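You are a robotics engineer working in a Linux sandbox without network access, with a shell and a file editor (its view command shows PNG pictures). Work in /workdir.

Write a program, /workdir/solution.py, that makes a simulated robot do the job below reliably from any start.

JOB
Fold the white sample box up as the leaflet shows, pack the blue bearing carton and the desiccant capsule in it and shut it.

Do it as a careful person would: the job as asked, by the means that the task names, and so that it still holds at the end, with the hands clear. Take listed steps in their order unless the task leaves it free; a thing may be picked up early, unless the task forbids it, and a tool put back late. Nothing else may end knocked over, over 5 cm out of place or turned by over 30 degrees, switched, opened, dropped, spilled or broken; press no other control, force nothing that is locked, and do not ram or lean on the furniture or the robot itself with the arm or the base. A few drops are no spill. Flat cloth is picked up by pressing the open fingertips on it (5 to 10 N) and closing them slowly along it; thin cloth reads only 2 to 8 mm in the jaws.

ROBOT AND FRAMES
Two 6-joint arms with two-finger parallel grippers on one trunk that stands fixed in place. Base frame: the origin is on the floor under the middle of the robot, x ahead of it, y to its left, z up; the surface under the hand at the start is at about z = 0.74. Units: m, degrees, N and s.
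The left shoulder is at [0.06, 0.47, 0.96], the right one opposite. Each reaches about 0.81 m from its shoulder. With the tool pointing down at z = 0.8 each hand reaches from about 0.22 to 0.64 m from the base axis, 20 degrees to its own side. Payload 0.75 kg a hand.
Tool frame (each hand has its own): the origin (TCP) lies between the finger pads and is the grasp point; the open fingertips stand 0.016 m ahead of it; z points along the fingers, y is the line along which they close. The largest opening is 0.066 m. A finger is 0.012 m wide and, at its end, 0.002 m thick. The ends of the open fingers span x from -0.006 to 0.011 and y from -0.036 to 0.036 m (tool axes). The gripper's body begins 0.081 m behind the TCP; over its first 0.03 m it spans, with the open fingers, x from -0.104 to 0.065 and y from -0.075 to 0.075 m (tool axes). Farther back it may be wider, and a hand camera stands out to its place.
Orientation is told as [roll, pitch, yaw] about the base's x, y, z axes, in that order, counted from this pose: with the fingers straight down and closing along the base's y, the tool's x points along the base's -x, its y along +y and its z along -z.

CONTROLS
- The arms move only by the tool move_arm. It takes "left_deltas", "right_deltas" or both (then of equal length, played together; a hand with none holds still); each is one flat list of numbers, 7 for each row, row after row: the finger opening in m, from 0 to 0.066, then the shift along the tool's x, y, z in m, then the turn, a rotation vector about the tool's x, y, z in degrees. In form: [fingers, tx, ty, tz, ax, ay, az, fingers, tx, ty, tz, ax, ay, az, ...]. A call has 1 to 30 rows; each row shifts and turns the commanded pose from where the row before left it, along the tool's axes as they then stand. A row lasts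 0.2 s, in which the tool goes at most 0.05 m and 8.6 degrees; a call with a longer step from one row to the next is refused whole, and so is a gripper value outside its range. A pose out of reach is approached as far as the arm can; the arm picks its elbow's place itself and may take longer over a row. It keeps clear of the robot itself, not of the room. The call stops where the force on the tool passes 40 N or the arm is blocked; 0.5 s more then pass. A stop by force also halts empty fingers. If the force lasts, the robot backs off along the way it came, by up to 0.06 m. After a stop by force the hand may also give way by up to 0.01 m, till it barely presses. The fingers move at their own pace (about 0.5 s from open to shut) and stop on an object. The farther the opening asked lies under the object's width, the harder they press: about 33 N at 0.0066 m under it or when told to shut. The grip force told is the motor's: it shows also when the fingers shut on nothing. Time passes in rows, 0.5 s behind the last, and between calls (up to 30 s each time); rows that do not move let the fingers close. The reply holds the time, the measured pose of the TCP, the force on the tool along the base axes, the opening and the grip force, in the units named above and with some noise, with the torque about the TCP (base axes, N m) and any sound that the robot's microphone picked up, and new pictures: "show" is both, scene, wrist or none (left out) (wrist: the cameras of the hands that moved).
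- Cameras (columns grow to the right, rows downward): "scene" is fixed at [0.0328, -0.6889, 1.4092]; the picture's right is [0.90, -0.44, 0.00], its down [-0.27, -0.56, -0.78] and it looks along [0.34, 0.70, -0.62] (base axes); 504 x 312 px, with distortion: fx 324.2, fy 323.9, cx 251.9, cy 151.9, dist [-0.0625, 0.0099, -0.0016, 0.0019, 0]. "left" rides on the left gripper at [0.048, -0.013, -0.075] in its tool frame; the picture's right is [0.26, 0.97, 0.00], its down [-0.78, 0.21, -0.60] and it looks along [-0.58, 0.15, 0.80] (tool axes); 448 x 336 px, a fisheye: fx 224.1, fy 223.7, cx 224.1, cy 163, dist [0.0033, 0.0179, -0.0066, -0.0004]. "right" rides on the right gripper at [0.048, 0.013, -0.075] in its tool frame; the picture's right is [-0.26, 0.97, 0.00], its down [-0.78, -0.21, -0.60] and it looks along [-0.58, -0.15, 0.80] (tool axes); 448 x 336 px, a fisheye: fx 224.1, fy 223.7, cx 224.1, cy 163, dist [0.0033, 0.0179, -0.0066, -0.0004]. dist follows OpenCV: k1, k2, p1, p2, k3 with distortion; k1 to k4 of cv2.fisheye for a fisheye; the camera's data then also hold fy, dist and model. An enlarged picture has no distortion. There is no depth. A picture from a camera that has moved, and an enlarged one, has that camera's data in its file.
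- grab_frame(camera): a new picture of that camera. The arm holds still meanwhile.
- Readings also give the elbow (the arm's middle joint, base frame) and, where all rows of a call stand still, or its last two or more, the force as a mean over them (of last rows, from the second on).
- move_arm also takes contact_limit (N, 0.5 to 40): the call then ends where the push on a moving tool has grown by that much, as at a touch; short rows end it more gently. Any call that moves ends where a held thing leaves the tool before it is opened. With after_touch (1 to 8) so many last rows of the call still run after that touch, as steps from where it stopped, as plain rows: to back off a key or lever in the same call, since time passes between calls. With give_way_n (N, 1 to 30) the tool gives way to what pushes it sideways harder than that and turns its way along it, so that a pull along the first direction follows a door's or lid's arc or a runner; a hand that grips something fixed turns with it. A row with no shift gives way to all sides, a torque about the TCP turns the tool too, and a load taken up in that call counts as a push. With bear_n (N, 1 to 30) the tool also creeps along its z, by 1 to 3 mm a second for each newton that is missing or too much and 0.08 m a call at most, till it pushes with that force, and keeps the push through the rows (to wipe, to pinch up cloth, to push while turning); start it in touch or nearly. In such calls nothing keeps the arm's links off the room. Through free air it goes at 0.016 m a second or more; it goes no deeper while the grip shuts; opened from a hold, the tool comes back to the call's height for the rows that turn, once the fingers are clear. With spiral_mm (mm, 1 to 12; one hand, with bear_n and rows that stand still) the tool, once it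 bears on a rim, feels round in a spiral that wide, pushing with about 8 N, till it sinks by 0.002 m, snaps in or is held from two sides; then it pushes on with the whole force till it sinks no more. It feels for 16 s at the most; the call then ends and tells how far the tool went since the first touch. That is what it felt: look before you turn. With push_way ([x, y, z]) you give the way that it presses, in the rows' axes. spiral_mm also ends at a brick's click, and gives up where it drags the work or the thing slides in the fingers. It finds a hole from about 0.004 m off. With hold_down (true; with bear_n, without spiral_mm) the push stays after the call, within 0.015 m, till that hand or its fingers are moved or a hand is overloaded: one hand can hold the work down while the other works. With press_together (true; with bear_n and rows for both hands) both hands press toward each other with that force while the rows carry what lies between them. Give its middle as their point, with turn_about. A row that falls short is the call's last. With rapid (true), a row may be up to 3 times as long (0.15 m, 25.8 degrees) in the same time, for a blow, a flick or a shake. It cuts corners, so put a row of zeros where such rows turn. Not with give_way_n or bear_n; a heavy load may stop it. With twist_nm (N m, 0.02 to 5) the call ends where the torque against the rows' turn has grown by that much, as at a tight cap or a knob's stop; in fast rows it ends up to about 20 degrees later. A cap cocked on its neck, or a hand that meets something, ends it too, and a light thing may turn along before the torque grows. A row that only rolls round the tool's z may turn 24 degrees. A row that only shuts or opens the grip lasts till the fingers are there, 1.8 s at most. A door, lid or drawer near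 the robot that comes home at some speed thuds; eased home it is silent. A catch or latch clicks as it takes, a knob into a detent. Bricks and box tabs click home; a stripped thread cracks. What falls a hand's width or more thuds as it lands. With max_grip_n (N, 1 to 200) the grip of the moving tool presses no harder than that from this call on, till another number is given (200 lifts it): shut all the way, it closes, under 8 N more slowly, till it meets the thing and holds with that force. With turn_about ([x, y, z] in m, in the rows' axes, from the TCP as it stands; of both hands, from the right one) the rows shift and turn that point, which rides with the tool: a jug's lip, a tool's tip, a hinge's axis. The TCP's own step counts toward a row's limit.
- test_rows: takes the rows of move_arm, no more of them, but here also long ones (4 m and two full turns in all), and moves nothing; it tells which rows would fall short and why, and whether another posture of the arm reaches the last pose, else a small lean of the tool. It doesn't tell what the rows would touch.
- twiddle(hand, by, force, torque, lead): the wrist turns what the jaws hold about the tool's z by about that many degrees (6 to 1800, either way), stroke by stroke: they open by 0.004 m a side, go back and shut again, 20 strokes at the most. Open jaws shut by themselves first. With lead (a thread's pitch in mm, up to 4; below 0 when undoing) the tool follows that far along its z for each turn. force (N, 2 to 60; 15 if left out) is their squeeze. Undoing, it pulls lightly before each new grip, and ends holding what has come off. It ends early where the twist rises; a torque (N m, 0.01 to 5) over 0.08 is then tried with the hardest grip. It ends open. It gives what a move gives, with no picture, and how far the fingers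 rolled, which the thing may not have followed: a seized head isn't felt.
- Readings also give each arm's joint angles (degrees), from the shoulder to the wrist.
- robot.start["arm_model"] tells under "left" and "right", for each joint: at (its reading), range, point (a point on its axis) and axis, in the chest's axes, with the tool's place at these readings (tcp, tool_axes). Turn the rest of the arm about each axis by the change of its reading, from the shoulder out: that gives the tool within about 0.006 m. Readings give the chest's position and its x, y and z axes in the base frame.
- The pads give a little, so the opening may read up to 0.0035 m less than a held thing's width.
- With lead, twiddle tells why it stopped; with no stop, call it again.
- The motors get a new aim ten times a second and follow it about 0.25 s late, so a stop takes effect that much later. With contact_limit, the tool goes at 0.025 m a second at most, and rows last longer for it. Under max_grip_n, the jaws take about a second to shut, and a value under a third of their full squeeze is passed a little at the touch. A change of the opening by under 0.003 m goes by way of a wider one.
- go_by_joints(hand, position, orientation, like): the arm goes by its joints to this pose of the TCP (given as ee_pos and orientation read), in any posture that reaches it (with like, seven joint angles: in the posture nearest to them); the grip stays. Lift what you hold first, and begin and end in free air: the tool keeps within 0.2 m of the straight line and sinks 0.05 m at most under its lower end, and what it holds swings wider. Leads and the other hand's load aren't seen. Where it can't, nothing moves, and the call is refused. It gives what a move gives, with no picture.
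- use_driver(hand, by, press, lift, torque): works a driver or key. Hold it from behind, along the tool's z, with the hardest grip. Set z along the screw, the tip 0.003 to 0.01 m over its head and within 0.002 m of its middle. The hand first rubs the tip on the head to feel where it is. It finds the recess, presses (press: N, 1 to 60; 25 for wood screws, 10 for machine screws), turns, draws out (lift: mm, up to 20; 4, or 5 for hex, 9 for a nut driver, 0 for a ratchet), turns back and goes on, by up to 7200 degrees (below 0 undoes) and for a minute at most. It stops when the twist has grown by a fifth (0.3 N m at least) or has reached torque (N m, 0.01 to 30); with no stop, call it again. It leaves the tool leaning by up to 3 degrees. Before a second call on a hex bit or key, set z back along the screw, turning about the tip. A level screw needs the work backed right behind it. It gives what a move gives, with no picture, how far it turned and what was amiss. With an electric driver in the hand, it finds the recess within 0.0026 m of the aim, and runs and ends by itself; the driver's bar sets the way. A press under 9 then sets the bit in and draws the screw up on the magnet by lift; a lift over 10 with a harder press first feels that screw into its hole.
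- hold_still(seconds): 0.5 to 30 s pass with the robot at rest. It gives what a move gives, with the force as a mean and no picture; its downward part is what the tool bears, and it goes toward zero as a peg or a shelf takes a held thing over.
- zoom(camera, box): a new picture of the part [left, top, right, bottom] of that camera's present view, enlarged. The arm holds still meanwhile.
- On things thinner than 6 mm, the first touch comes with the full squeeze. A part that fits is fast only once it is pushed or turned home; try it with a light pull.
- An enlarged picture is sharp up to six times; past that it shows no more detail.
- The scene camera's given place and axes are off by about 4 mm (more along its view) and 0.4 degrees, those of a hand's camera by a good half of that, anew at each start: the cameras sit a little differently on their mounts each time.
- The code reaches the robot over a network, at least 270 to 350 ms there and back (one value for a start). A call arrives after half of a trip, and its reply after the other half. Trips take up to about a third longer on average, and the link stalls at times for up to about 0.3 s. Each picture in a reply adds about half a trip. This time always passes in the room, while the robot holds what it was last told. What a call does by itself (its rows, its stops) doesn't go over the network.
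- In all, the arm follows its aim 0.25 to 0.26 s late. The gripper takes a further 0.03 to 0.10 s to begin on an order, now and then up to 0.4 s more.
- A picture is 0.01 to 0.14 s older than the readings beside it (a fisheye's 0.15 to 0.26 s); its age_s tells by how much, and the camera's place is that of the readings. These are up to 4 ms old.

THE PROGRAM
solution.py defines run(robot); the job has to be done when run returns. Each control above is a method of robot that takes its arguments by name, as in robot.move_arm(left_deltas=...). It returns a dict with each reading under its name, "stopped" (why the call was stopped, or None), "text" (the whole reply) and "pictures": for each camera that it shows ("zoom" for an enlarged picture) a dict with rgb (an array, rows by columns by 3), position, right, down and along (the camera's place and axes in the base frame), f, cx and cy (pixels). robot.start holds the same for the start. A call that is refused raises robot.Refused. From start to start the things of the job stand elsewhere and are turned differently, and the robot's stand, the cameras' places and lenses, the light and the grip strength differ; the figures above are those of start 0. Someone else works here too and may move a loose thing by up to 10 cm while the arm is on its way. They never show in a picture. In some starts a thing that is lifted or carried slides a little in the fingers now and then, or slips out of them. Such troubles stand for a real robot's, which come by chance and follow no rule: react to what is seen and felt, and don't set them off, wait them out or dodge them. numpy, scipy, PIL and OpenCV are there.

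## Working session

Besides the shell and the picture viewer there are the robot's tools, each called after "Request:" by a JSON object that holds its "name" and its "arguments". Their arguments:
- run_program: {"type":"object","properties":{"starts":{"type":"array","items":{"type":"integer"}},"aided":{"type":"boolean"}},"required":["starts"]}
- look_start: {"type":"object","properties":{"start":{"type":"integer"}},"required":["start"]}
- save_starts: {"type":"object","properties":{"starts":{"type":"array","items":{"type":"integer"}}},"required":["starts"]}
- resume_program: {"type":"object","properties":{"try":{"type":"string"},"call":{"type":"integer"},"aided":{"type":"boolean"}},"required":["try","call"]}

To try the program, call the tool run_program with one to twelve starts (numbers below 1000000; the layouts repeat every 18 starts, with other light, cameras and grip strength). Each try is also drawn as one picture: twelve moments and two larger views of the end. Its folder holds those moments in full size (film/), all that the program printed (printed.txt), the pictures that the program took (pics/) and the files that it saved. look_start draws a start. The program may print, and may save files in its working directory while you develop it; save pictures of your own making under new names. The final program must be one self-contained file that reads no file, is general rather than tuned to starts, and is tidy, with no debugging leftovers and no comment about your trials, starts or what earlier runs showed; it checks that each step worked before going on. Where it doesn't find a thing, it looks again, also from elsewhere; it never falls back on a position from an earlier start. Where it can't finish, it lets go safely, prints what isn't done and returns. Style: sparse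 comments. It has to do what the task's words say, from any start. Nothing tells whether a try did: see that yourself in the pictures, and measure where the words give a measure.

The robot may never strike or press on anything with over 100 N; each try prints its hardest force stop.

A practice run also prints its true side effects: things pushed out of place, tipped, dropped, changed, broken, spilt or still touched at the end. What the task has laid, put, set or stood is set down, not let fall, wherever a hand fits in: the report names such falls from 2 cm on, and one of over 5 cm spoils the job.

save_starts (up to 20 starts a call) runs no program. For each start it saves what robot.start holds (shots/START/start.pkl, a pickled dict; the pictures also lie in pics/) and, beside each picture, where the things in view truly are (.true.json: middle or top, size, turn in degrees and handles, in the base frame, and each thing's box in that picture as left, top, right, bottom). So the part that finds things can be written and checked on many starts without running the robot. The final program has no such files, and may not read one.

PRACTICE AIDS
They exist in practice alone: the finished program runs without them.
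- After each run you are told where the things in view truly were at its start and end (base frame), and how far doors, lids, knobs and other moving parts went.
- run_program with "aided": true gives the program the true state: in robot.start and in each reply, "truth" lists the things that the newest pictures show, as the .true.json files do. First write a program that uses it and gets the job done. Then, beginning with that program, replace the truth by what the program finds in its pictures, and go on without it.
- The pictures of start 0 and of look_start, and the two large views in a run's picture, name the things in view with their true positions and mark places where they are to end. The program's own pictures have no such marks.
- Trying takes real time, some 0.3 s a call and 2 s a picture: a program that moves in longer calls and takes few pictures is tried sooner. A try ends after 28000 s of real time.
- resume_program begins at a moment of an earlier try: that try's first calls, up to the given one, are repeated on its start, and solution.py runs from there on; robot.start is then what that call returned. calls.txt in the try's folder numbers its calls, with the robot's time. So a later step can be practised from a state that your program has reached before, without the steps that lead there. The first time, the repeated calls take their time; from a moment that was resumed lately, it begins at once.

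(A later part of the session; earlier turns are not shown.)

Request:
{"name": "run_program", "arguments": {"starts": [2023,2028,2032,2027,2016,2033], "aided": true}}

```text
start 2023: the program ran to its end; ended at 975 s after 373 calls; force stops 0; side effects: none; picture: runs/107_start2023/film.png
truly, at the start (base frame, m): white sample box middle [0.332, -0.121, 0.741], turned 169.0 degrees; blue bearing carton middle [0.445, 0.132, 0.75], turned 4.0 degrees; white sample box inside top [0.332, -0.123, 0.743], turned 169.0 degrees; desiccant capsule middle [0.42, 0.204, 0.75], turned 108.0 degrees; white sample box back wall middle [0.312, -0.226, 0.741], turned to -0.0 degrees (shut 90.0, open 0.0); white sample box right side middle [0.233, -0.102, 0.741], turned to -0.0 degrees (shut 90.0, open 0.0); white sample box left side middle [0.432, -0.141, 0.741], turned to -0.0 degrees (shut 90.0, open 0.0); white sample box right back ear middle [0.213, -0.206, 0.741], turned to 0.0 degrees (shut 90.0, open 0.0); white sample box inner wall middle [0.363, 0.037, 0.741], turned to 0.0 degrees (shut 90.0, open 0.0); white sample box left back ear middle [0.411, -0.244, 0.741], turned to 0.0 degrees (shut 90.0, open 0.0); white sample box front wall middle [0.353, -0.017, 0.741], turned to -0.0 degrees (shut 90.0, open 0.0); white sample box wall top middle [0.358, 0.01, 0.741], turned to -0.0 degrees (shut 90.0, open 0.0); white sample box right front ear middle [0.254, 0.003, 0.741], turned to -0.0 degrees (shut 90.0, open 0.0); white sample box left front ear middle [0.452, -0.035, 0.741], turned to -0.0 degrees (shut 90.0, open 0.0); white sample box lid middle [0.293, -0.325, 0.741], turned to 0.0 degrees (shut 90.0, open 0.0); white sample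 box right lid wing middle [0.203, -0.311, 0.741], turned to 0.0 degrees (shut 90.0, open 0.0)
truly, at the end (base frame, m): white sample box middle [0.346, -0.071, 0.741], turned -179.0 degrees; white sample box inside top [0.346, -0.073, 0.743], turned -179.0 degrees; white sample box right back ear middle [0.298, -0.15, 0.766], turned to 89.4 degrees (shut 90.0, open 0.0); white sample box back wall middle [0.347, -0.154, 0.766], turned to 87.4 degrees (shut 90.0, open 0.0); white sample box lid middle [0.346, -0.078, 0.79], turned to 92.7 degrees (shut 90.0, open 0.0); white sample box right lid wing middle [0.274, -0.076, 0.771], turned to 90.0 degrees (shut 90.0, open 0.0); white sample box right side middle [0.269, -0.073, 0.766], turned to 89.2 degrees (shut 90.0, open 0.0); white sample box left side middle [0.422, -0.069, 0.766], turned to 89.2 degrees (shut 90.0, open 0.0); white sample box wall top middle [0.344, 0.008, 0.791], turned to 89.4 degrees (shut 90.0, open 0.0); white sample box lid flap middle [0.344, -0.001, 0.77], turned to 86.9 degrees (shut 90.0, open 0.0); white sample box right front ear middle [0.296, 0.007, 0.766], turned to 89.6 degrees (shut 90.0, open 0.0); white sample box inner wall middle [0.344, 0.004, 0.766], turned to 89.8 degrees (shut 90.0, open 0.0); white sample box front wall middle [0.344, 0.011, 0.766], turned to 89.4 degrees (shut 90.0, open 0.0)
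truly, parts that move: white sample box back wall turns from 90 (shut) to 0 (open) degrees: -0 at the start, -0 to 90.5 on the way, 87.4 at the end; white sample box right side turns from 90 (shut) to 0 (open) degrees: -0 at the start, -0.1 to 160.4 on the way, 89.2 at the end; white sample box left side turns from 90 (shut) to 0 (open) degrees: -0 at the start, -0 to 149.1 on the way, 89.2 at the end; white sample box right back ear turns from 90 (shut) to 0 (open) degrees: 0 at the start, -74.9 to 172 on the way, 89.4 at the end; white sample box inner wall turns from 90 (shut) to 0 (open) degrees: 0 at the start, 0 to 109.3 on the way, 89.8 at the end; white sample box left back ear turns from 90 (shut) to 0 (open) degrees: 0 at the start, -35 to 168.2 on the way, 89.4 at the end; white sample box front wall turns from 90 (shut) to 0 (open) degrees: -0 at the start, -0.2 to 91.2 on the way, 89.4 at the end; white sample box wall top turns from 90 (shut) to 0 (open) degrees: -0 at the start, -0.4 to 97.2 on the way, 89.4 at the end
   ## heard click, click
DONE

start 2028: the program ran to its end; ended at 1115 s after 434 calls; force stops 0; side effects: none; picture: runs/107_start2028/film.png
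truly, at the start (base frame, m): white sample box middle [0.367, -0.054, 0.741], turned 149.0 degrees; blue bearing carton middle [0.301, 0.276, 0.75], turned -140.0 degrees; white sample box inside top [0.366, -0.055, 0.743], turned 149.0 degrees; desiccant capsule middle [0.316, 0.385, 0.75], turned 101.0 degrees; white sample box right side middle [0.28, -0.002, 0.741], turned to -0.0 degrees (shut 90.0, open 0.0); white sample box right back ear middle [0.226, -0.092, 0.741], turned to 0.0 degrees (shut 90.0, open 0.0); white sample box right front ear middle [0.335, 0.09, 0.741], turned to -0.0 degrees (shut 90.0, open 0.0); white sample box back wall middle [0.312, -0.145, 0.741], turned to -0.0 degrees (shut 90.0, open 0.0); white sample box front wall middle [0.421, 0.037, 0.741], turned to -0.0 degrees (shut 90.0, open 0.0); white sample box wall top middle [0.436, 0.061, 0.741], turned to -0.0 degrees (shut 90.0, open 0.0); white sample box left side middle [0.453, -0.106, 0.741], turned to -0.0 degrees (shut 90.0, open 0.0); white sample box inner wall middle [0.45, 0.085, 0.741], turned to 0.0 degrees (shut 90.0, open 0.0); white sample box right lid wing middle [0.18, -0.187, 0.741], turned to 0.0 degrees (shut 90.0, open 0.0); white sample box left back ear middle [0.399, -0.196, 0.741], turned to 0.0 degrees (shut 90.0, open 0.0); white sample box lid middle [0.26, -0.231, 0.741], turned to 0.0 degrees (shut 90.0, open 0.0); white sample box left front ear middle [0.509, -0.014, 0.741], turned to -0.0 degrees (shut 90.0, open 0.0)
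truly, at the end (base frame, m): white sample box middle [0.371, -0.077, 0.741], turned -175.0 degrees; white sample box inside top [0.371, -0.079, 0.743], turned -175.0 degrees; white sample box right back ear middle [0.329, -0.16, 0.766], turned to 89.4 degrees (shut 90.0, open 0.0); white sample box back wall middle [0.378, -0.16, 0.766], turned to 87.4 degrees (shut 90.0, open 0.0); white sample box left back ear middle [0.427, -0.151, 0.766], turned to 89.4 degrees (shut 90.0, open 0.0); white sample box lid middle [0.371, -0.084, 0.79], turned to 92.7 degrees (shut 90.0, open 0.0); white sample box right lid wing middle [0.301, -0.088, 0.771], turned to 96.0 degrees (shut 90.0, open 0.0); white sample box right side middle [0.294, -0.084, 0.766], turned to 89.3 degrees (shut 90.0, open 0.0); white sample box left lid wing middle [0.442, -0.075, 0.771], turned to 91.5 degrees (shut 90.0, open 0.0); white sample box left side middle [0.447, -0.07, 0.766], turned to 89.3 degrees (shut 90.0, open 0.0); white sample box wall top middle [0.363, 0.001, 0.791], turned to 89.7 degrees (shut 90.0, open 0.0); white sample box lid flap middle [0.364, -0.007, 0.77], turned to 86.9 degrees (shut 90.0, open 0.0); white sample box inner wall middle [0.364, -0.003, 0.766], turned to 89.5 degrees (shut 90.0, open 0.0); white sample box front wall middle [0.363, 0.004, 0.766], turned to 89.4 degrees (shut 90.0, open 0.0); leaflet middle [0.672, -0.133, 0.873], turned -106.0 degrees
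truly, parts that move: white sample box right side turns from 90 (shut) to 0 (open) degrees: -0 at the start, -0 to 159.7 on the way, 89.3 at the end; white sample box right back ear turns from 90 (shut) to 0 (open) degrees: 0 at the start, -71.9 to 170.5 on the way, 89.4 at the end; white sample box right front ear turns from 90 (shut) to 0 (open) degrees: -0 at the start, -71.9 to 171.8 on the way, 89.6 at the end; white sample box back wall turns from 90 (shut) to 0 (open) degrees: -0 at the start, -0.8 to 90.5 on the way, 87.4 at the end; white sample box front wall turns from 90 (shut) to 0 (open) degrees: -0 at the start, -0.3 to 91.4 on the way, 89.4 at the end; white sample box wall top turns from 90 (shut) to 0 (open) degrees: -0 at the start, -0.5 to 106.9 on the way, 89.7 at the end; white sample box left side turns from 90 (shut) to 0 (open) degrees: -0 at the start, -0 to 147.5 on the way, 89.3 at the end; white sample box inner wall turns from 90 (shut) to 0 (open) degrees: 0 at the start, -0.6 to 109.3 on the way, 89.5 at the end
   ## heard click, click
DONE

start 2032: the program ran to its end; ended at 959 s after 370 calls; force stops 0; side effects: none; picture: runs/107_start2032/film.png
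truly, at the start (base frame, m): white sample box middle [0.397, -0.188, 0.741], turned 164.0 degrees; blue bearing carton middle [0.284, 0.148, 0.75], turned 122.0 degrees; white sample box inside top [0.397, -0.189, 0.743], turned 164.0 degrees; desiccant capsule middle [0.23, 0.255, 0.75], turned -20.0 degrees; white sample box right side middle [0.3, -0.159, 0.741], turned to -0.0 degrees (shut 90.0, open 0.0); white sample box right front ear middle [0.33, -0.056, 0.741], turned to -0.0 degrees (shut 90.0, open 0.0); white sample box front wall middle [0.427, -0.085, 0.741], turned to -0.0 degrees (shut 90.0, open 0.0); white sample box wall top middle [0.435, -0.059, 0.741], turned to -0.0 degrees (shut 90.0, open 0.0); white sample box right back ear middle [0.271, -0.261, 0.741], turned to 0.0 degrees (shut 90.0, open 0.0); white sample box inner wall middle [0.442, -0.032, 0.741], turned to 0.0 degrees (shut 90.0, open 0.0); white sample box back wall middle [0.368, -0.29, 0.741], turned to -0.0 degrees (shut 90.0, open 0.0); white sample box left side middle [0.494, -0.216, 0.741], turned to -0.0 degrees (shut 90.0, open 0.0); white sample box left front ear middle [0.524, -0.113, 0.741], turned to -0.0 degrees (shut 90.0, open 0.0); white sample box left back ear middle [0.465, -0.317, 0.741], turned to 0.0 degrees (shut 90.0, open 0.0); white sample box right lid wing middle [0.251, -0.364, 0.741], turned to 0.0 degrees (shut 90.0, open 0.0); white sample box lid middle [0.339, -0.387, 0.741], turned to 0.0 degrees (shut 90.0, open 0.0)
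truly, at the end (base frame, m): white sample box middle [0.355, -0.077, 0.741], turned 180.0 degrees; blue bearing carton middle [0.435, 0.19, 0.75], turned -180.0 degrees; white sample box inside top [0.355, -0.079, 0.743], turned 180.0 degrees; desiccant capsule middle [0.23, 0.255, 0.75], turned -20.0 degrees; white sample box right lid wing middle [0.278, -0.268, 0.809], turned to 80.7 degrees (shut 90.0, open 0.0); white sample box lid flap middle [0.353, -0.361, 0.831], turned to -6.9 degrees (shut 90.0, open 0.0); white sample box lid middle [0.353, -0.274, 0.791], turned to 6.3 degrees (shut 90.0, open 0.0); white sample box left lid wing middle [0.425, -0.269, 0.81], turned to 92.3 degrees (shut 90.0, open 0.0); white sample box right back ear middle [0.305, -0.155, 0.766], turned to 89.3 degrees (shut 90.0, open 0.0); white sample box back wall middle [0.354, -0.182, 0.75], turned to 19.5 degrees (shut 90.0, open 0.0); white sample box left back ear middle [0.404, -0.157, 0.766], turned to 87.7 degrees (shut 90.0, open 0.0); white sample box right side middle [0.278, -0.076, 0.766], turned to 89.1 degrees (shut 90.0, open 0.0); white sample box left side middle [0.432, -0.078, 0.766], turned to 89.1 degrees (shut 90.0, open 0.0); white sample box wall top middle [0.356, 0.002, 0.791], turned to 88.2 degrees (shut 90.0, open 0.0); white sample box right front ear middle [0.308, 0.002, 0.766], turned to 89.6 degrees (shut 90.0, open 0.0); white sample box front wall middle [0.356, 0.005, 0.766], turned to 89.4 degrees (shut 90.0, open 0.0)
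truly, parts that move: white sample box right side turns from 90 (shut) to 0 (open) degrees: -0 at the start, -0.1 to 155.2 on the way, 89.1 at the end; white sample box right front ear turns from 90 (shut) to 0 (open) degrees: -0 at the start, -55.8 to 172 on the way, 89.6 at the end; white sample box front wall turns from 90 (shut) to 0 (open) degrees: -0 at the start, -0.3 to 91 on the way, 89.4 at the end; white sample box wall top turns from 90 (shut) to 0 (open) degrees: -0 at the start, -0.5 to 97.8 on the way, 88.2 at the end; white sample box right back ear turns from 90 (shut) to 0 (open) degrees: 0 at the start, -55.8 to 170.6 on the way, 89.3 at the end; white sample box inner wall turns from 90 (shut) to 0 (open) degrees: 0 at the start, 0 to 109.4 on the way, 91 at the end; white sample box back wall turns from 90 (shut) to 0 (open) degrees: -0 at the start, -0 to 78.5 on the way, 19.5 at the end; white sample box left side turns from 90 (shut) to 0 (open) degrees: -0 at the start, -0.1 to 149.3 on the way, 89.1 at the end
   ## heard click, click
trying to fold the near back ear: the right hand fell short
achieve:1660 < achieve:2142 < bend:1666 < lid_folded:1888 < persist:1929 < whole:2151 < experiment:2157 < run:2050 Unfinished('fold the near wing in')

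start 2027: the program ran to its end; ended at 1080 s after 433 calls; force stops 0; side effects: none; picture: runs/107_start2027/film.png
truly, at the start (base frame, m): white sample box middle [0.308, -0.089, 0.741], turned 149.0 degrees; blue bearing carton middle [0.284, 0.296, 0.75], turned -74.0 degrees; white sample box inside top [0.307, -0.091, 0.743], turned 149.0 degrees; desiccant capsule middle [0.35, 0.212, 0.75], turned 27.0 degrees; white sample box left side middle [0.395, -0.141, 0.741], turned to -0.0 degrees (shut 90.0, open 0.0); white sample box front wall middle [0.363, 0.002, 0.741], turned to -0.0 degrees (shut 90.0, open 0.0); white sample box left front ear middle [0.45, -0.049, 0.741], turned to -0.0 degrees (shut 90.0, open 0.0); white sample box wall top middle [0.377, 0.026, 0.741], turned to -0.0 degrees (shut 90.0, open 0.0); white sample box back wall middle [0.254, -0.18, 0.741], turned to -0.0 degrees (shut 90.0, open 0.0); white sample box right side middle [0.221, -0.037, 0.741], turned to -0.0 degrees (shut 90.0, open 0.0); white sample box left back ear middle [0.341, -0.232, 0.741], turned to 0.0 degrees (shut 90.0, open 0.0); leaflet middle [0.589, -0.087, 0.873], turned -91.0 degrees; white sample box inner wall middle [0.391, 0.049, 0.741], turned to 0.0 degrees (shut 90.0, open 0.0); white sample box right front ear middle [0.277, 0.055, 0.741], turned to -0.0 degrees (shut 90.0, open 0.0); white sample box right back ear middle [0.167, -0.128, 0.741], turned to 0.0 degrees (shut 90.0, open 0.0); white sample box lid middle [0.202, -0.267, 0.741], turned to 0.0 degrees (shut 90.0, open 0.0)
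truly, at the end (base frame, m): white sample box middle [0.348, -0.069, 0.741], turned 173.0 degrees; white sample box inside top [0.348, -0.07, 0.743], turned 173.0 degrees; white sample box back wall middle [0.339, -0.151, 0.766], turned to 87.4 degrees (shut 90.0, open 0.0); white sample box lid middle [0.347, -0.076, 0.79], turned to 93.0 degrees (shut 90.0, open 0.0); white sample box right lid wing middle [0.276, -0.064, 0.771], turned to 90.7 degrees (shut 90.0, open 0.0); white sample box right side middle [0.272, -0.06, 0.766], turned to 89.5 degrees (shut 90.0, open 0.0); white sample box left side middle [0.424, -0.078, 0.766], turned to 89.5 degrees (shut 90.0, open 0.0); white sample box wall top middle [0.357, 0.009, 0.79], turned to 91.7 degrees (shut 90.0, open 0.0); white sample box right front ear middle [0.31, 0.015, 0.766], turned to 89.6 degrees (shut 90.0, open 0.0); white sample box lid flap middle [0.356, 0.001, 0.769], turned to 86.7 degrees (shut 90.0, open 0.0); white sample box front wall middle [0.358, 0.013, 0.766], turned to 89.4 degrees (shut 90.0, open 0.0); white sample box inner wall middle [0.357, 0.006, 0.766], turned to 87.5 degrees (shut 90.0, open 0.0); leaflet middle [0.59, -0.087, 0.873], turned -91.0 degrees
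truly, parts that move: white sample box left side turns from 90 (shut) to 0 (open) degrees: -0 at the start, -0.1 to 148.3 on the way, 89.5 at the end; white sample box front wall turns from 90 (shut) to 0 (open) degrees: -0 at the start, -0.2 to 90.9 on the way, 89.4 at the end; white sample box left front ear turns from 90 (shut) to 0 (open) degrees: -0 at the start, -31.8 to 157.6 on the way, 89.6 at the end; white sample box wall top turns from 90 (shut) to 0 (open) degrees: -0 at the start, -0.5 to 105.1 on the way, 91.7 at the end; white sample box back wall turns from 90 (shut) to 0 (open) degrees: -0 at the start, -0 to 90.5 on the way, 87.4 at the end; white sample box right side turns from 90 (shut) to 0 (open) degrees: -0 at the start, -0.1 to 160.8 on the way, 89.5 at the end; white sample box left back ear turns from 90 (shut) to 0 (open) degrees: 0 at the start, -31.8 to 167.8 on the way, 89.4 at the end; white sample box inner wall turns from 90 (shut) to 0 (open) degrees: 0 at the start, -0.1 to 109.4 on the way, 87.5 at the end
   ## heard click, click
trying to pack the carton: the carton is not square in the fingers
DONE

start 2016: the program ran to its end; ended at 553 s after 245 calls; force stops 0; side effects: none; picture: runs/107_start2016/film.png
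truly, at the start (base frame, m): white sample box middle [0.343, -0.057, 0.741], turned 166.0 degrees; blue bearing carton middle [0.365, 0.347, 0.75], turned 60.0 degrees; white sample box inside top [0.343, -0.059, 0.743], turned 166.0 degrees; desiccant capsule middle [0.341, 0.203, 0.75], turned 69.0 degrees; white sample box right side middle [0.245, -0.033, 0.741], turned to -0.0 degrees (shut 90.0, open 0.0); white sample box right front ear middle [0.271, 0.071, 0.741], turned to -0.0 degrees (shut 90.0, open 0.0); white sample box front wall middle [0.369, 0.046, 0.741], turned to -0.0 degrees (shut 90.0, open 0.0); white sample box wall top middle [0.376, 0.073, 0.741], turned to -0.0 degrees (shut 90.0, open 0.0); white sample box right back ear middle [0.22, -0.135, 0.741], turned to 0.0 degrees (shut 90.0, open 0.0); white sample box back wall middle [0.317, -0.16, 0.741], turned to -0.0 degrees (shut 90.0, open 0.0); white sample box inner wall middle [0.383, 0.099, 0.741], turned to 0.0 degrees (shut 90.0, open 0.0); white sample box left side middle [0.441, -0.082, 0.741], turned to -0.0 degrees (shut 90.0, open 0.0); white sample box left front ear middle [0.467, 0.022, 0.741], turned to -0.0 degrees (shut 90.0, open 0.0); white sample box left back ear middle [0.415, -0.185, 0.741], turned to 0.0 degrees (shut 90.0, open 0.0); white sample box right lid wing middle [0.204, -0.239, 0.741], turned to 0.0 degrees (shut 90.0, open 0.0); white sample box lid middle [0.293, -0.258, 0.741], turned to 0.0 degrees (shut 90.0, open 0.0)
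truly, at the end (base frame, m): white sample box middle [0.349, -0.07, 0.742], turned -180.0 degrees; blue bearing carton middle [0.365, 0.347, 0.75], turned 60.0 degrees; white sample box inside top [0.349, -0.072, 0.743], turned -180.0 degrees; desiccant capsule middle [0.434, 0.187, 0.75], turned 80.0 degrees; white sample box right lid wing middle [0.259, -0.281, 0.742], turned to 1.2 degrees (shut 90.0, open 0.0); white sample box lid middle [0.35, -0.277, 0.741], turned to 0.0 degrees (shut 90.0, open 0.0); white sample box right back ear middle [0.255, -0.17, 0.765], turned to -37.6 degrees (shut 90.0, open 0.0); white sample box back wall middle [0.35, -0.176, 0.742], turned to -0.0 degrees (shut 90.0, open 0.0); white sample box lid flap middle [0.351, -0.374, 0.742], turned to 0.0 degrees (shut 90.0, open 0.0); white sample box left lid wing middle [0.441, -0.28, 0.742], turned to 0.2 degrees (shut 90.0, open 0.0); white sample box left back ear middle [0.444, -0.171, 0.763], turned to -31.5 degrees (shut 90.0, open 0.0); white sample box right side middle [0.271, -0.07, 0.766], turned to 86.2 degrees (shut 90.0, open 0.0); white sample box inner wall middle [0.349, 0.092, 0.742], turned to 0.1 degrees (shut 90.0, open 0.0); white sample box wall top middle [0.349, 0.064, 0.742], turned to -0.1 degrees (shut 90.0, open 0.0); white sample box left side middle [0.43, -0.07, 0.766], turned to 80.9 degrees (shut 90.0, open 0.0); white sample box right front ear middle [0.253, 0.031, 0.765], turned to -37.6 degrees (shut 90.0, open 0.0)
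truly, parts that move: white sample box right side turns from 90 (shut) to 0 (open) degrees: -0 at the start, -0.1 to 161 on the way, 86.2 at the end; white sample box right front ear turns from 90 (shut) to 0 (open) degrees: -0 at the start, -77.8 to 0.6 on the way, -37.6 at the end; white sample box front wall turns from 90 (shut) to 0 (open) degrees: -0 at the start, -0.2 to 3.2 on the way, 0 at the end; white sample box wall top turns from 90 (shut) to 0 (open) degrees: -0 at the start, -0.5 to -0 on the way, -0.1 at the end; white sample box right back ear turns from 90 (shut) to 0 (open) degrees: 0 at the start, -77.8 to 0.2 on the way, -37.6 at the end; white sample box back wall turns from 90 (shut) to 0 (open) degrees: -0 at the start, -0 to 8.5 on the way, -0 at the end; white sample box inner wall turns from 90 (shut) to 0 (open) degrees: 0 at the start, 0 to 0.7 on the way, 0.1 at the end; white sample box left side turns from 90 (shut) to 0 (open) degrees: -0 at the start, -0 to 150 on the way, 80.9 at the end
trying to fold the near front ear: the left hand cannot reach [0.255 0.03  0.772]
trying to fold the near front ear: the left hand cannot reach [0.254 0.032 0.772]
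trying to fold the near front ear: the left hand cannot reach [0.256 0.033 0.772]
trying to fold the near front ear: the left hand cannot reach [0.256 0.034 0.772]
achieve:1660 < achieve:2142 < bend:1666 < ears_in:1837 < <lambda>:1913 < persist:1929 < whole:2151 < experiment:2157 < run:2050 Unfinished('fold the near front ear')

start 2033: the program ran to its end; ended at 1034 s after 402 calls; force stops 0; side effects: none; picture: runs/107_start2033/film.png
truly, at the start (base frame, m): white sample box middle [0.396, 0.01, 0.741], turned -165.0 degrees; blue bearing carton middle [0.44, 0.274, 0.75], turned 77.0 degrees; white sample box inside top [0.397, 0.008, 0.743], turned -165.0 degrees; desiccant capsule middle [0.388, 0.353, 0.75], turned 138.0 degrees; white sample box inner wall middle [0.354, 0.166, 0.741], turned to 0.0 degrees (shut 90.0, open 0.0); white sample box left front ear middle [0.465, 0.14, 0.741], turned to -0.0 degrees (shut 90.0, open 0.0); white sample box wall top middle [0.361, 0.139, 0.741], turned to -0.0 degrees (shut 90.0, open 0.0); white sample box front wall middle [0.368, 0.112, 0.741], turned to -0.0 degrees (shut 90.0, open 0.0); white sample box lid flap middle [0.476, -0.283, 0.741], turned to 0.0 degrees (shut 90.0, open 0.0); white sample box right front ear middle [0.27, 0.087, 0.741], turned to -0.0 degrees (shut 90.0, open 0.0); white sample box left side middle [0.494, 0.036, 0.741], turned to -0.0 degrees (shut 90.0, open 0.0)
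truly, at the end (base frame, m): white sample box middle [0.346, -0.08, 0.741], turned 174.0 degrees; white sample box inside top [0.346, -0.081, 0.743], turned 174.0 degrees; white sample box back wall middle [0.338, -0.162, 0.766], turned to 87.4 degrees (shut 90.0, open 0.0); white sample box right back ear middle [0.29, -0.153, 0.766], turned to 89.4 degrees (shut 90.0, open 0.0); white sample box lid middle [0.345, -0.087, 0.79], turned to 92.8 degrees (shut 90.0, open 0.0); white sample box right lid wing middle [0.274, -0.077, 0.771], turned to 91.1 degrees (shut 90.0, open 0.0); white sample box right side middle [0.27, -0.072, 0.766], turned to 89.3 degrees (shut 90.0, open 0.0); white sample box left side middle [0.423, -0.087, 0.766], turned to 89.3 degrees (shut 90.0, open 0.0); white sample box wall top middle [0.354, -0.001, 0.791], turned to 89.7 degrees (shut 90.0, open 0.0); white sample box lid flap middle [0.353, -0.01, 0.77], turned to 86.9 degrees (shut 90.0, open 0.0); white sample box inner wall middle [0.353, -0.005, 0.766], turned to 89.5 degrees (shut 90.0, open 0.0); white sample box right front ear middle [0.306, 0.003, 0.766], turned to 89.6 degrees (shut 90.0, open 0.0); white sample box front wall middle [0.354, 0.002, 0.766], turned to 89.4 degrees (shut 90.0, open 0.0)
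truly, parts that move: white sample box inner wall turns from 90 (shut) to 0 (open) degrees: 0 at the start, -0.4 to 109.6 on the way, 89.5 at the end; white sample box left front ear turns from 90 (shut) to 0 (open) degrees: -0 at the start, -35.6 to 160.8 on the way, 89.6 at the end; white sample box wall top turns from 90 (shut) to 0 (open) degrees: -0 at the start, -0.6 to 97.1 on the way, 89.7 at the end; white sample box front wall turns from 90 (shut) to 0 (open) degrees: -0 at the start, -0.2 to 90.6 on the way, 89.4 at the end; white sample box lid flap turns from 90 (shut) to 0 (open) degrees: 0 at the start, -17.6 to 113 on the way, 86.9 at the end; white sample box right front ear turns from 90 (shut) to 0 (open) degrees: -0 at the start, -65.4 to 170.8 on the way, 89.6 at the end; white sample box left side turns from 90 (shut) to 0 (open) degrees: -0 at the start, -0 to 149.3 on the way, 89.3 at the end; white sample box right side turns from 90 (shut) to 0 (open) degrees: -0 at the start, -0 to 158.1 on the way, 89.3 at the end
   ## heard click, click
trying to pack the carton: the carton is not where it was
DONE
```

```bash
cd /workdir; ls; wc -l src/*.py
```

```text
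build.py
my
pics
runs
shots
solution.py
src
start0
  111 src/10_kin.py
  112 src/20_model.py
  229 src/30_cam.py
   39 src/35_hand.py
  169 src/40_robot.py
  357 src/50_track.py
   95 src/55_items.py
  404 src/60_job.py
  439 src/70_plan.py
 1955 total
```

```bash
cd /workdir; cat src/10_kin.py src/40_robot.py
```

```text
"""Fold the sample box as its leaflet shows, pack the carton and the capsule, and shut it."""
import copy
import re
from collections import namedtuple
from itertools import cycle

import cv2
import numpy as np
from scipy.ndimage import map_coordinates
from scipy.spatial import ConvexHull
from scipy.spatial.transform import Rotation as Rot

MM = 0.001
DEG = np.pi / 180
TABLE = 0.74
PLATE_EDGE, PLATE_TOP = 0.18, 0.833
WORK_SPAN = (0.205, 0.485)
OPEN = 0.066
HANDS = ("left", "right")
TIP = np.array([3.8, 0, 16.0]) * MM
EX, EY, EZ = np.eye(3)


class Trouble(Exception):
    pass


# ---------------------------------------------------------------- geometry

def vec(*v):
    return np.array(v, float)


def unit(v):
    return np.asarray(v, float) / (np.linalg.norm(v) + 1e-12)


def rx(a):
    c, s = np.cos(a), np.sin(a)
    return np.array([[1, 0, 0], [0, c, -s], [0, s, c]])


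def ry(a):
    c, s = np.cos(a), np.sin(a)
    return np.array([[c, 0, s], [0, 1, 0], [-s, 0, c]])


def rz(a):
    c, s = np.cos(a), np.sin(a)
    return np.array([[c, -s, 0], [s, c, 0], [0, 0, 1]])


def rotation(v):
    return cv2.Rodrigues(np.asarray(v, float))[0]


def rotvec(R):
    return Rot.from_matrix(R).as_rotvec()


def wrap(a, period=2 * np.pi):
    return (a + period / 2) % period - period / 2


DOWN = np.diag([-1.0, 1.0, -1.0])


def aim(yaw, lean_x=0.0, lean_y=0.0):
    """Tool axes: turned by yaw, the fingers then swung toward +x and +y (all in degrees)."""
    return rotation(vec(lean_y, -lean_x, 0) * DEG) @ rz(yaw * DEG) @ DOWN


# ---------------------------------------------------------------- arm kinematics

UPPER, FORE, WRIST = np.hypot(0.06, 0.3), 0.3, 0.2
UPPER_BEND = np.arctan2(0.06, 0.3)
LINK_TO_TOOL = np.array([[0, 0, 1.0], [0, 1, 0], [-1, 0, 0]])
SHOULDER = {"left": vec(0.06, 0.47, 0.96), "right": vec(0.06, -0.47, 0.96)}
JOINT_RANGE = np.array([[-170, 170], [-100, 66], [17, 174], [-170, 170], [6, 122], [-170, 170]]) * DEG


def forward(hand, q):
    """TCP, tool axes, and the axis and a point of each joint."""
    A = rz(q[0])
    shoulder = SHOULDER[hand]
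    elbow = shoulder + (A @ ry(q[1] + UPPER_BEND))[:, 2] * UPPER
    B = A @ ry(q[1] + q[2] - np.pi / 2)
    wrist = elbow + B[:, 0] * FORE
    C = B @ rx(q[3])
    D = C @ ry(q[4])
    axes = np.array([A[:, 2], A[:, 1], A[:, 1], B[:, 0], C[:, 1], D[:, 0]])
    points = np.array([shoulder, shoulder, elbow, wrist, wrist, wrist])
    return wrist + D[:, 0] * WRIST, D @ rx(q[5]) @ LINK_TO_TOOL, axes, points


def inverse(hand, p, R):
    """Joint angles with the elbow up; the arm is stretched toward a pose that is too far."""
    d = p - R[:, 2] * WRIST - SHOULDER[hand]
    heading, out = np.arctan2(d[1], d[0]), np.hypot(d[0], d[1])
    span = np.clip(np.hypot(out, d[2]), 0.05, UPPER + FORE - 1e-6)
    lift = np.arctan2(out, d[2]) - np.arccos((UPPER ** 2 + span ** 2 - FORE ** 2) / (2 * UPPER * span)) - UPPER_BEND
    bend = np.pi - np.arccos((UPPER ** 2 + FORE ** 2 - span ** 2) / (2 * UPPER * FORE)) + UPPER_BEND
    M = (rz(heading) @ ry(lift + bend - np.pi / 2)).T @ R @ LINK_TO_TOOL.T
    return vec(heading, lift, bend, np.arctan2(M[1, 0], -M[2, 0]), np.arccos(np.clip(M[0, 0], -1, 1)),
               np.arctan2(M[0, 1], M[0, 2]))


def in_range(q):
    return bool(np.all(q >= JOINT_RANGE[:, 0]) and np.all(q <= JOINT_RANGE[:, 1]))


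# ---------------------------------------------------------------- moving the arms

PLAY = vec(0.08, 0.7, 0.45, 0.15, 0.25, 0.22) * DEG
SAG = vec(0, 1.1, 0.4, 0.25, 0.2, -0.05) * DEG
STIFFNESS = vec(45, 230, 200, 12, 37, 10)


class Pose:
    """Where the point between the fingertips is to be, the tool's axes, the opening and the push (N)."""

    def __init__(self, p, R, gap, force=(0, 0, 0)):
        self.p, self.R, self.gap, self.force = np.array(p, float), R, gap, np.array(force, float)

    def but(self, **changes):
        return Pose(**(vars(self) | changes))

    def shifted(self, d):
        return self.but(p=self.p + d)

    def toward(self, other, t):
        return Pose(self.p + (other.p - self.p) * t, rotation(rotvec(other.R @ self.R.T) * t) @ self.R,
                    other.gap, self.force + (other.force - self.force) * t)


class Arm:
    """Turns true poses into rows, allowing for the readings' offsets and the joints' play and softness."""

    def __init__(self, hand, calibration, reply):
        self.hand, self.calibration = hand, calibration
        self.read(reply)
        self.sag, self.margin = SAG.copy(), 4 * MM

    def read(self, reply):
        h = self.hand
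        R = Rot.from_euler("xyz", reply[h + "_orientation"], degrees=True).as_matrix() @ DOWN
        self.q, self.readings = inverse(h, np.array(reply[h + "_ee_pos"]), R), reply[h + "_joint angles"]
        self.gap, self.force = reply[h + "_finger_gap"], np.array(reply[h + "_ft_force"])

    def resync(self, commanded):
        self.commanded = commanded
        self.lag = np.zeros(6)
        self.wanted = self.q
        self.goal = self.pose

    @property
    def pose(self):
        p, R = forward(self.hand, self.q + self.calibration.offsets(self.hand))[:2]
        return Pose(p + R @ TIP, R, self.gap)

    def joints(self, pose):
        return inverse(self.hand, pose.p - pose.R @ TIP, pose.R) - self.calibration.offsets(self.hand)

    def reaches(self, pose):
        return in_range(self.joints(pose))

    def order(self, pose):
        """The joint angles to ask for, so that the soft joints come to the pose and push with its force."""
        q = self.joints(pose)
        _, _, axes, points = forward(self.hand, q)
        return q - self.sag + np.cross(axes, pose.p - points) @ pose.force / STIFFNESS

    def off_plate(self, pose):
        """Leans the hand away from the robot's plate where, by its own readings, the robot would find it too near."""
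        for _ in range(16):
            if headroom(self.hand, *forward(self.hand, self.order(pose))[:2], pose.gap) > self.margin:
                break
            pose = pose.but(R=ry(0.5 * DEG) @ pose.R)
        return pose

    def row(self, pose):
        q = self.joints(pose)
        self.lag = np.clip(self.lag + 3 * (q - self.wanted), -PLAY, PLAY)
        p, R = forward(self.hand, self.order(pose) + self.lag)[:2]
        p0, R0 = self.commanded
        shift, turn = R0.T @ (p - p0), rotvec(R0.T @ R)
        scale = min(1.0, 0.048 / (np.linalg.norm(shift) + 1e-9), 8.4 * DEG / (np.linalg.norm(turn) + 1e-9))
        shift, turn = shift * scale, turn * scale
        self.commanded, self.wanted, self.goal = (p0 + R0 @ shift, R0 @ rotation(turn)), q, pose
        return [float(v) for v in (np.clip(pose.gap, 0, OPEN), *shift, *turn / DEG)]

    def learn(self):
        """After a move through free air: takes up a share of what the joints fell short by."""
        self.sag += 0.4 * np.clip(self.q - self.wanted, -0.6 * DEG, 0.6 * DEG)


class Rig:
    def __init__(self, robot):
        self.robot = robot
        self.calibration = Calibration()
        self.arms = {h: Arm(h, self.calibration, robot.start) for h in HANDS}
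        self.left, self.right = self.arms["left"], self.arms["right"]
        self.clicks, self.span, self.tones = 0, WORK_SPAN, {}
        self.anchor()

    def anchor(self):
        """Commands the poses that the arms stand in; at the start and after a stop it is not known what they aim at."""
        for h, arm in self.arms.items():
            p, R = forward(h, arm.q - arm.sag)[:2]
            try:
                self.take(self.robot.go_by_joints(hand=h, position=p.tolist(), like=list(arm.readings),
                                                  orientation=Rot.from_matrix(R @ DOWN).as_euler("xyz", degrees=True).tolist()))
            except self.robot.Refused:
                p, R = forward(h, arm.q)[:2]
            arm.resync((p, R))

    def take(self, reply):
        self.clicks += str(reply.get("heard")).count("click")
        for arm in self.arms.values():
            arm.read(reply)
        return reply

    def move(self, step=30.0, turn=7.0, rest=0, free=False, carrying=False, **paths):
        """Takes each named hand through its poses, by at most step mm and turn degrees a row."""
        paths = {h: path if isinstance(path, list) else [path] for h, path in paths.items()}
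        plan, last = [], {h: self.arms[h].goal for h in paths}
        for k in range(max(map(len, paths.values()))):
            legs = {h: (last[h], path[min(k, len(path) - 1)]) for h, path in paths.items()}
            n = int(np.ceil(max(max(np.linalg.norm(b.p - a.p) / MM / step, np.linalg.norm(b.force - a.force) / 4,
                                    np.linalg.norm(rotvec(b.R @ a.R.T)) / DEG / turn, 0.5)
                                for a, b in legs.values()) - 1e-6))
            plan += [{h: a.toward(b, (i + 1) / n) for h, (a, b) in legs.items()} for i in range(n)]
            last = plan[-1]
        plan = [{h: self.arms[h].off_plate(pose) for h, pose in poses.items()} for poses in plan + [last] * rest]
        for poses in plan:
            for h, pose in poses.items():
                if not self.arms[h].reaches(pose):
                    raise Trouble(f"the {h} hand cannot reach {pose.p.round(3)}")
        while plan:
            plan = plan[self.play(plan[:30], carrying):]
        if free:
            for h in paths:
                self.arms[h].learn()

    def play(self, plan, carrying):
        """One call to the robot; gives the number of rows that were done."""
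        goals = {h: arm.goal for h, arm in self.arms.items()}
        call = {h + "_deltas": sum((self.arms[h].row(poses[h]) for poses in plan), []) for h in plan[0]}
        reply = self.take(self.robot.move_arm(**call))
        stopped = reply["stopped"]
        if stopped:
            self.anchor()
            if carrying or "left the tool" not in stopped:
                raise Trouble(stopped)
            # Card that eases off the fingers counts as a lost hold, and the stop takes the push off both hands.
            row = re.search(r"row (\d+)", stopped)
            done = int(np.clip(int(row[1]), 1, len(plan))) if row else len(plan)
            self.move(step=5, **(goals | plan[done - 1]))
            return done
        for h in plan[0]:
            if f"{h} hand out of reach" in reply["text"]:
                self.arms[h].margin += 4 * MM * ("robot's body" in reply["text"])
                self.anchor()
                raise Trouble(f"the {h} hand fell short")
        return len(plan)

    def view(self, camera, window=None):
        """A new picture, or an enlarged part of it, with its camera where the calibration puts it."""
        if window is None:
            view = View(self.robot.grab_frame(camera=camera)["pictures"][camera])
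        else:
            view = View(self.robot.zoom(camera=camera, box=[int(v) for v in window])["pictures"]["zoom"])
        if camera in HANDS:
            view.hand, view.q = camera, self.arms[camera].q
        view.arms = [part for h, arm in self.arms.items()
                     for part in arm_parts(h, arm.q + self.calibration.offsets(h), arm.gap)]
        view.clear = unhidden(self.calibration.place(view))
        view.span, view.tone = self.span, self.tones.get(view.hand)
        return view
```

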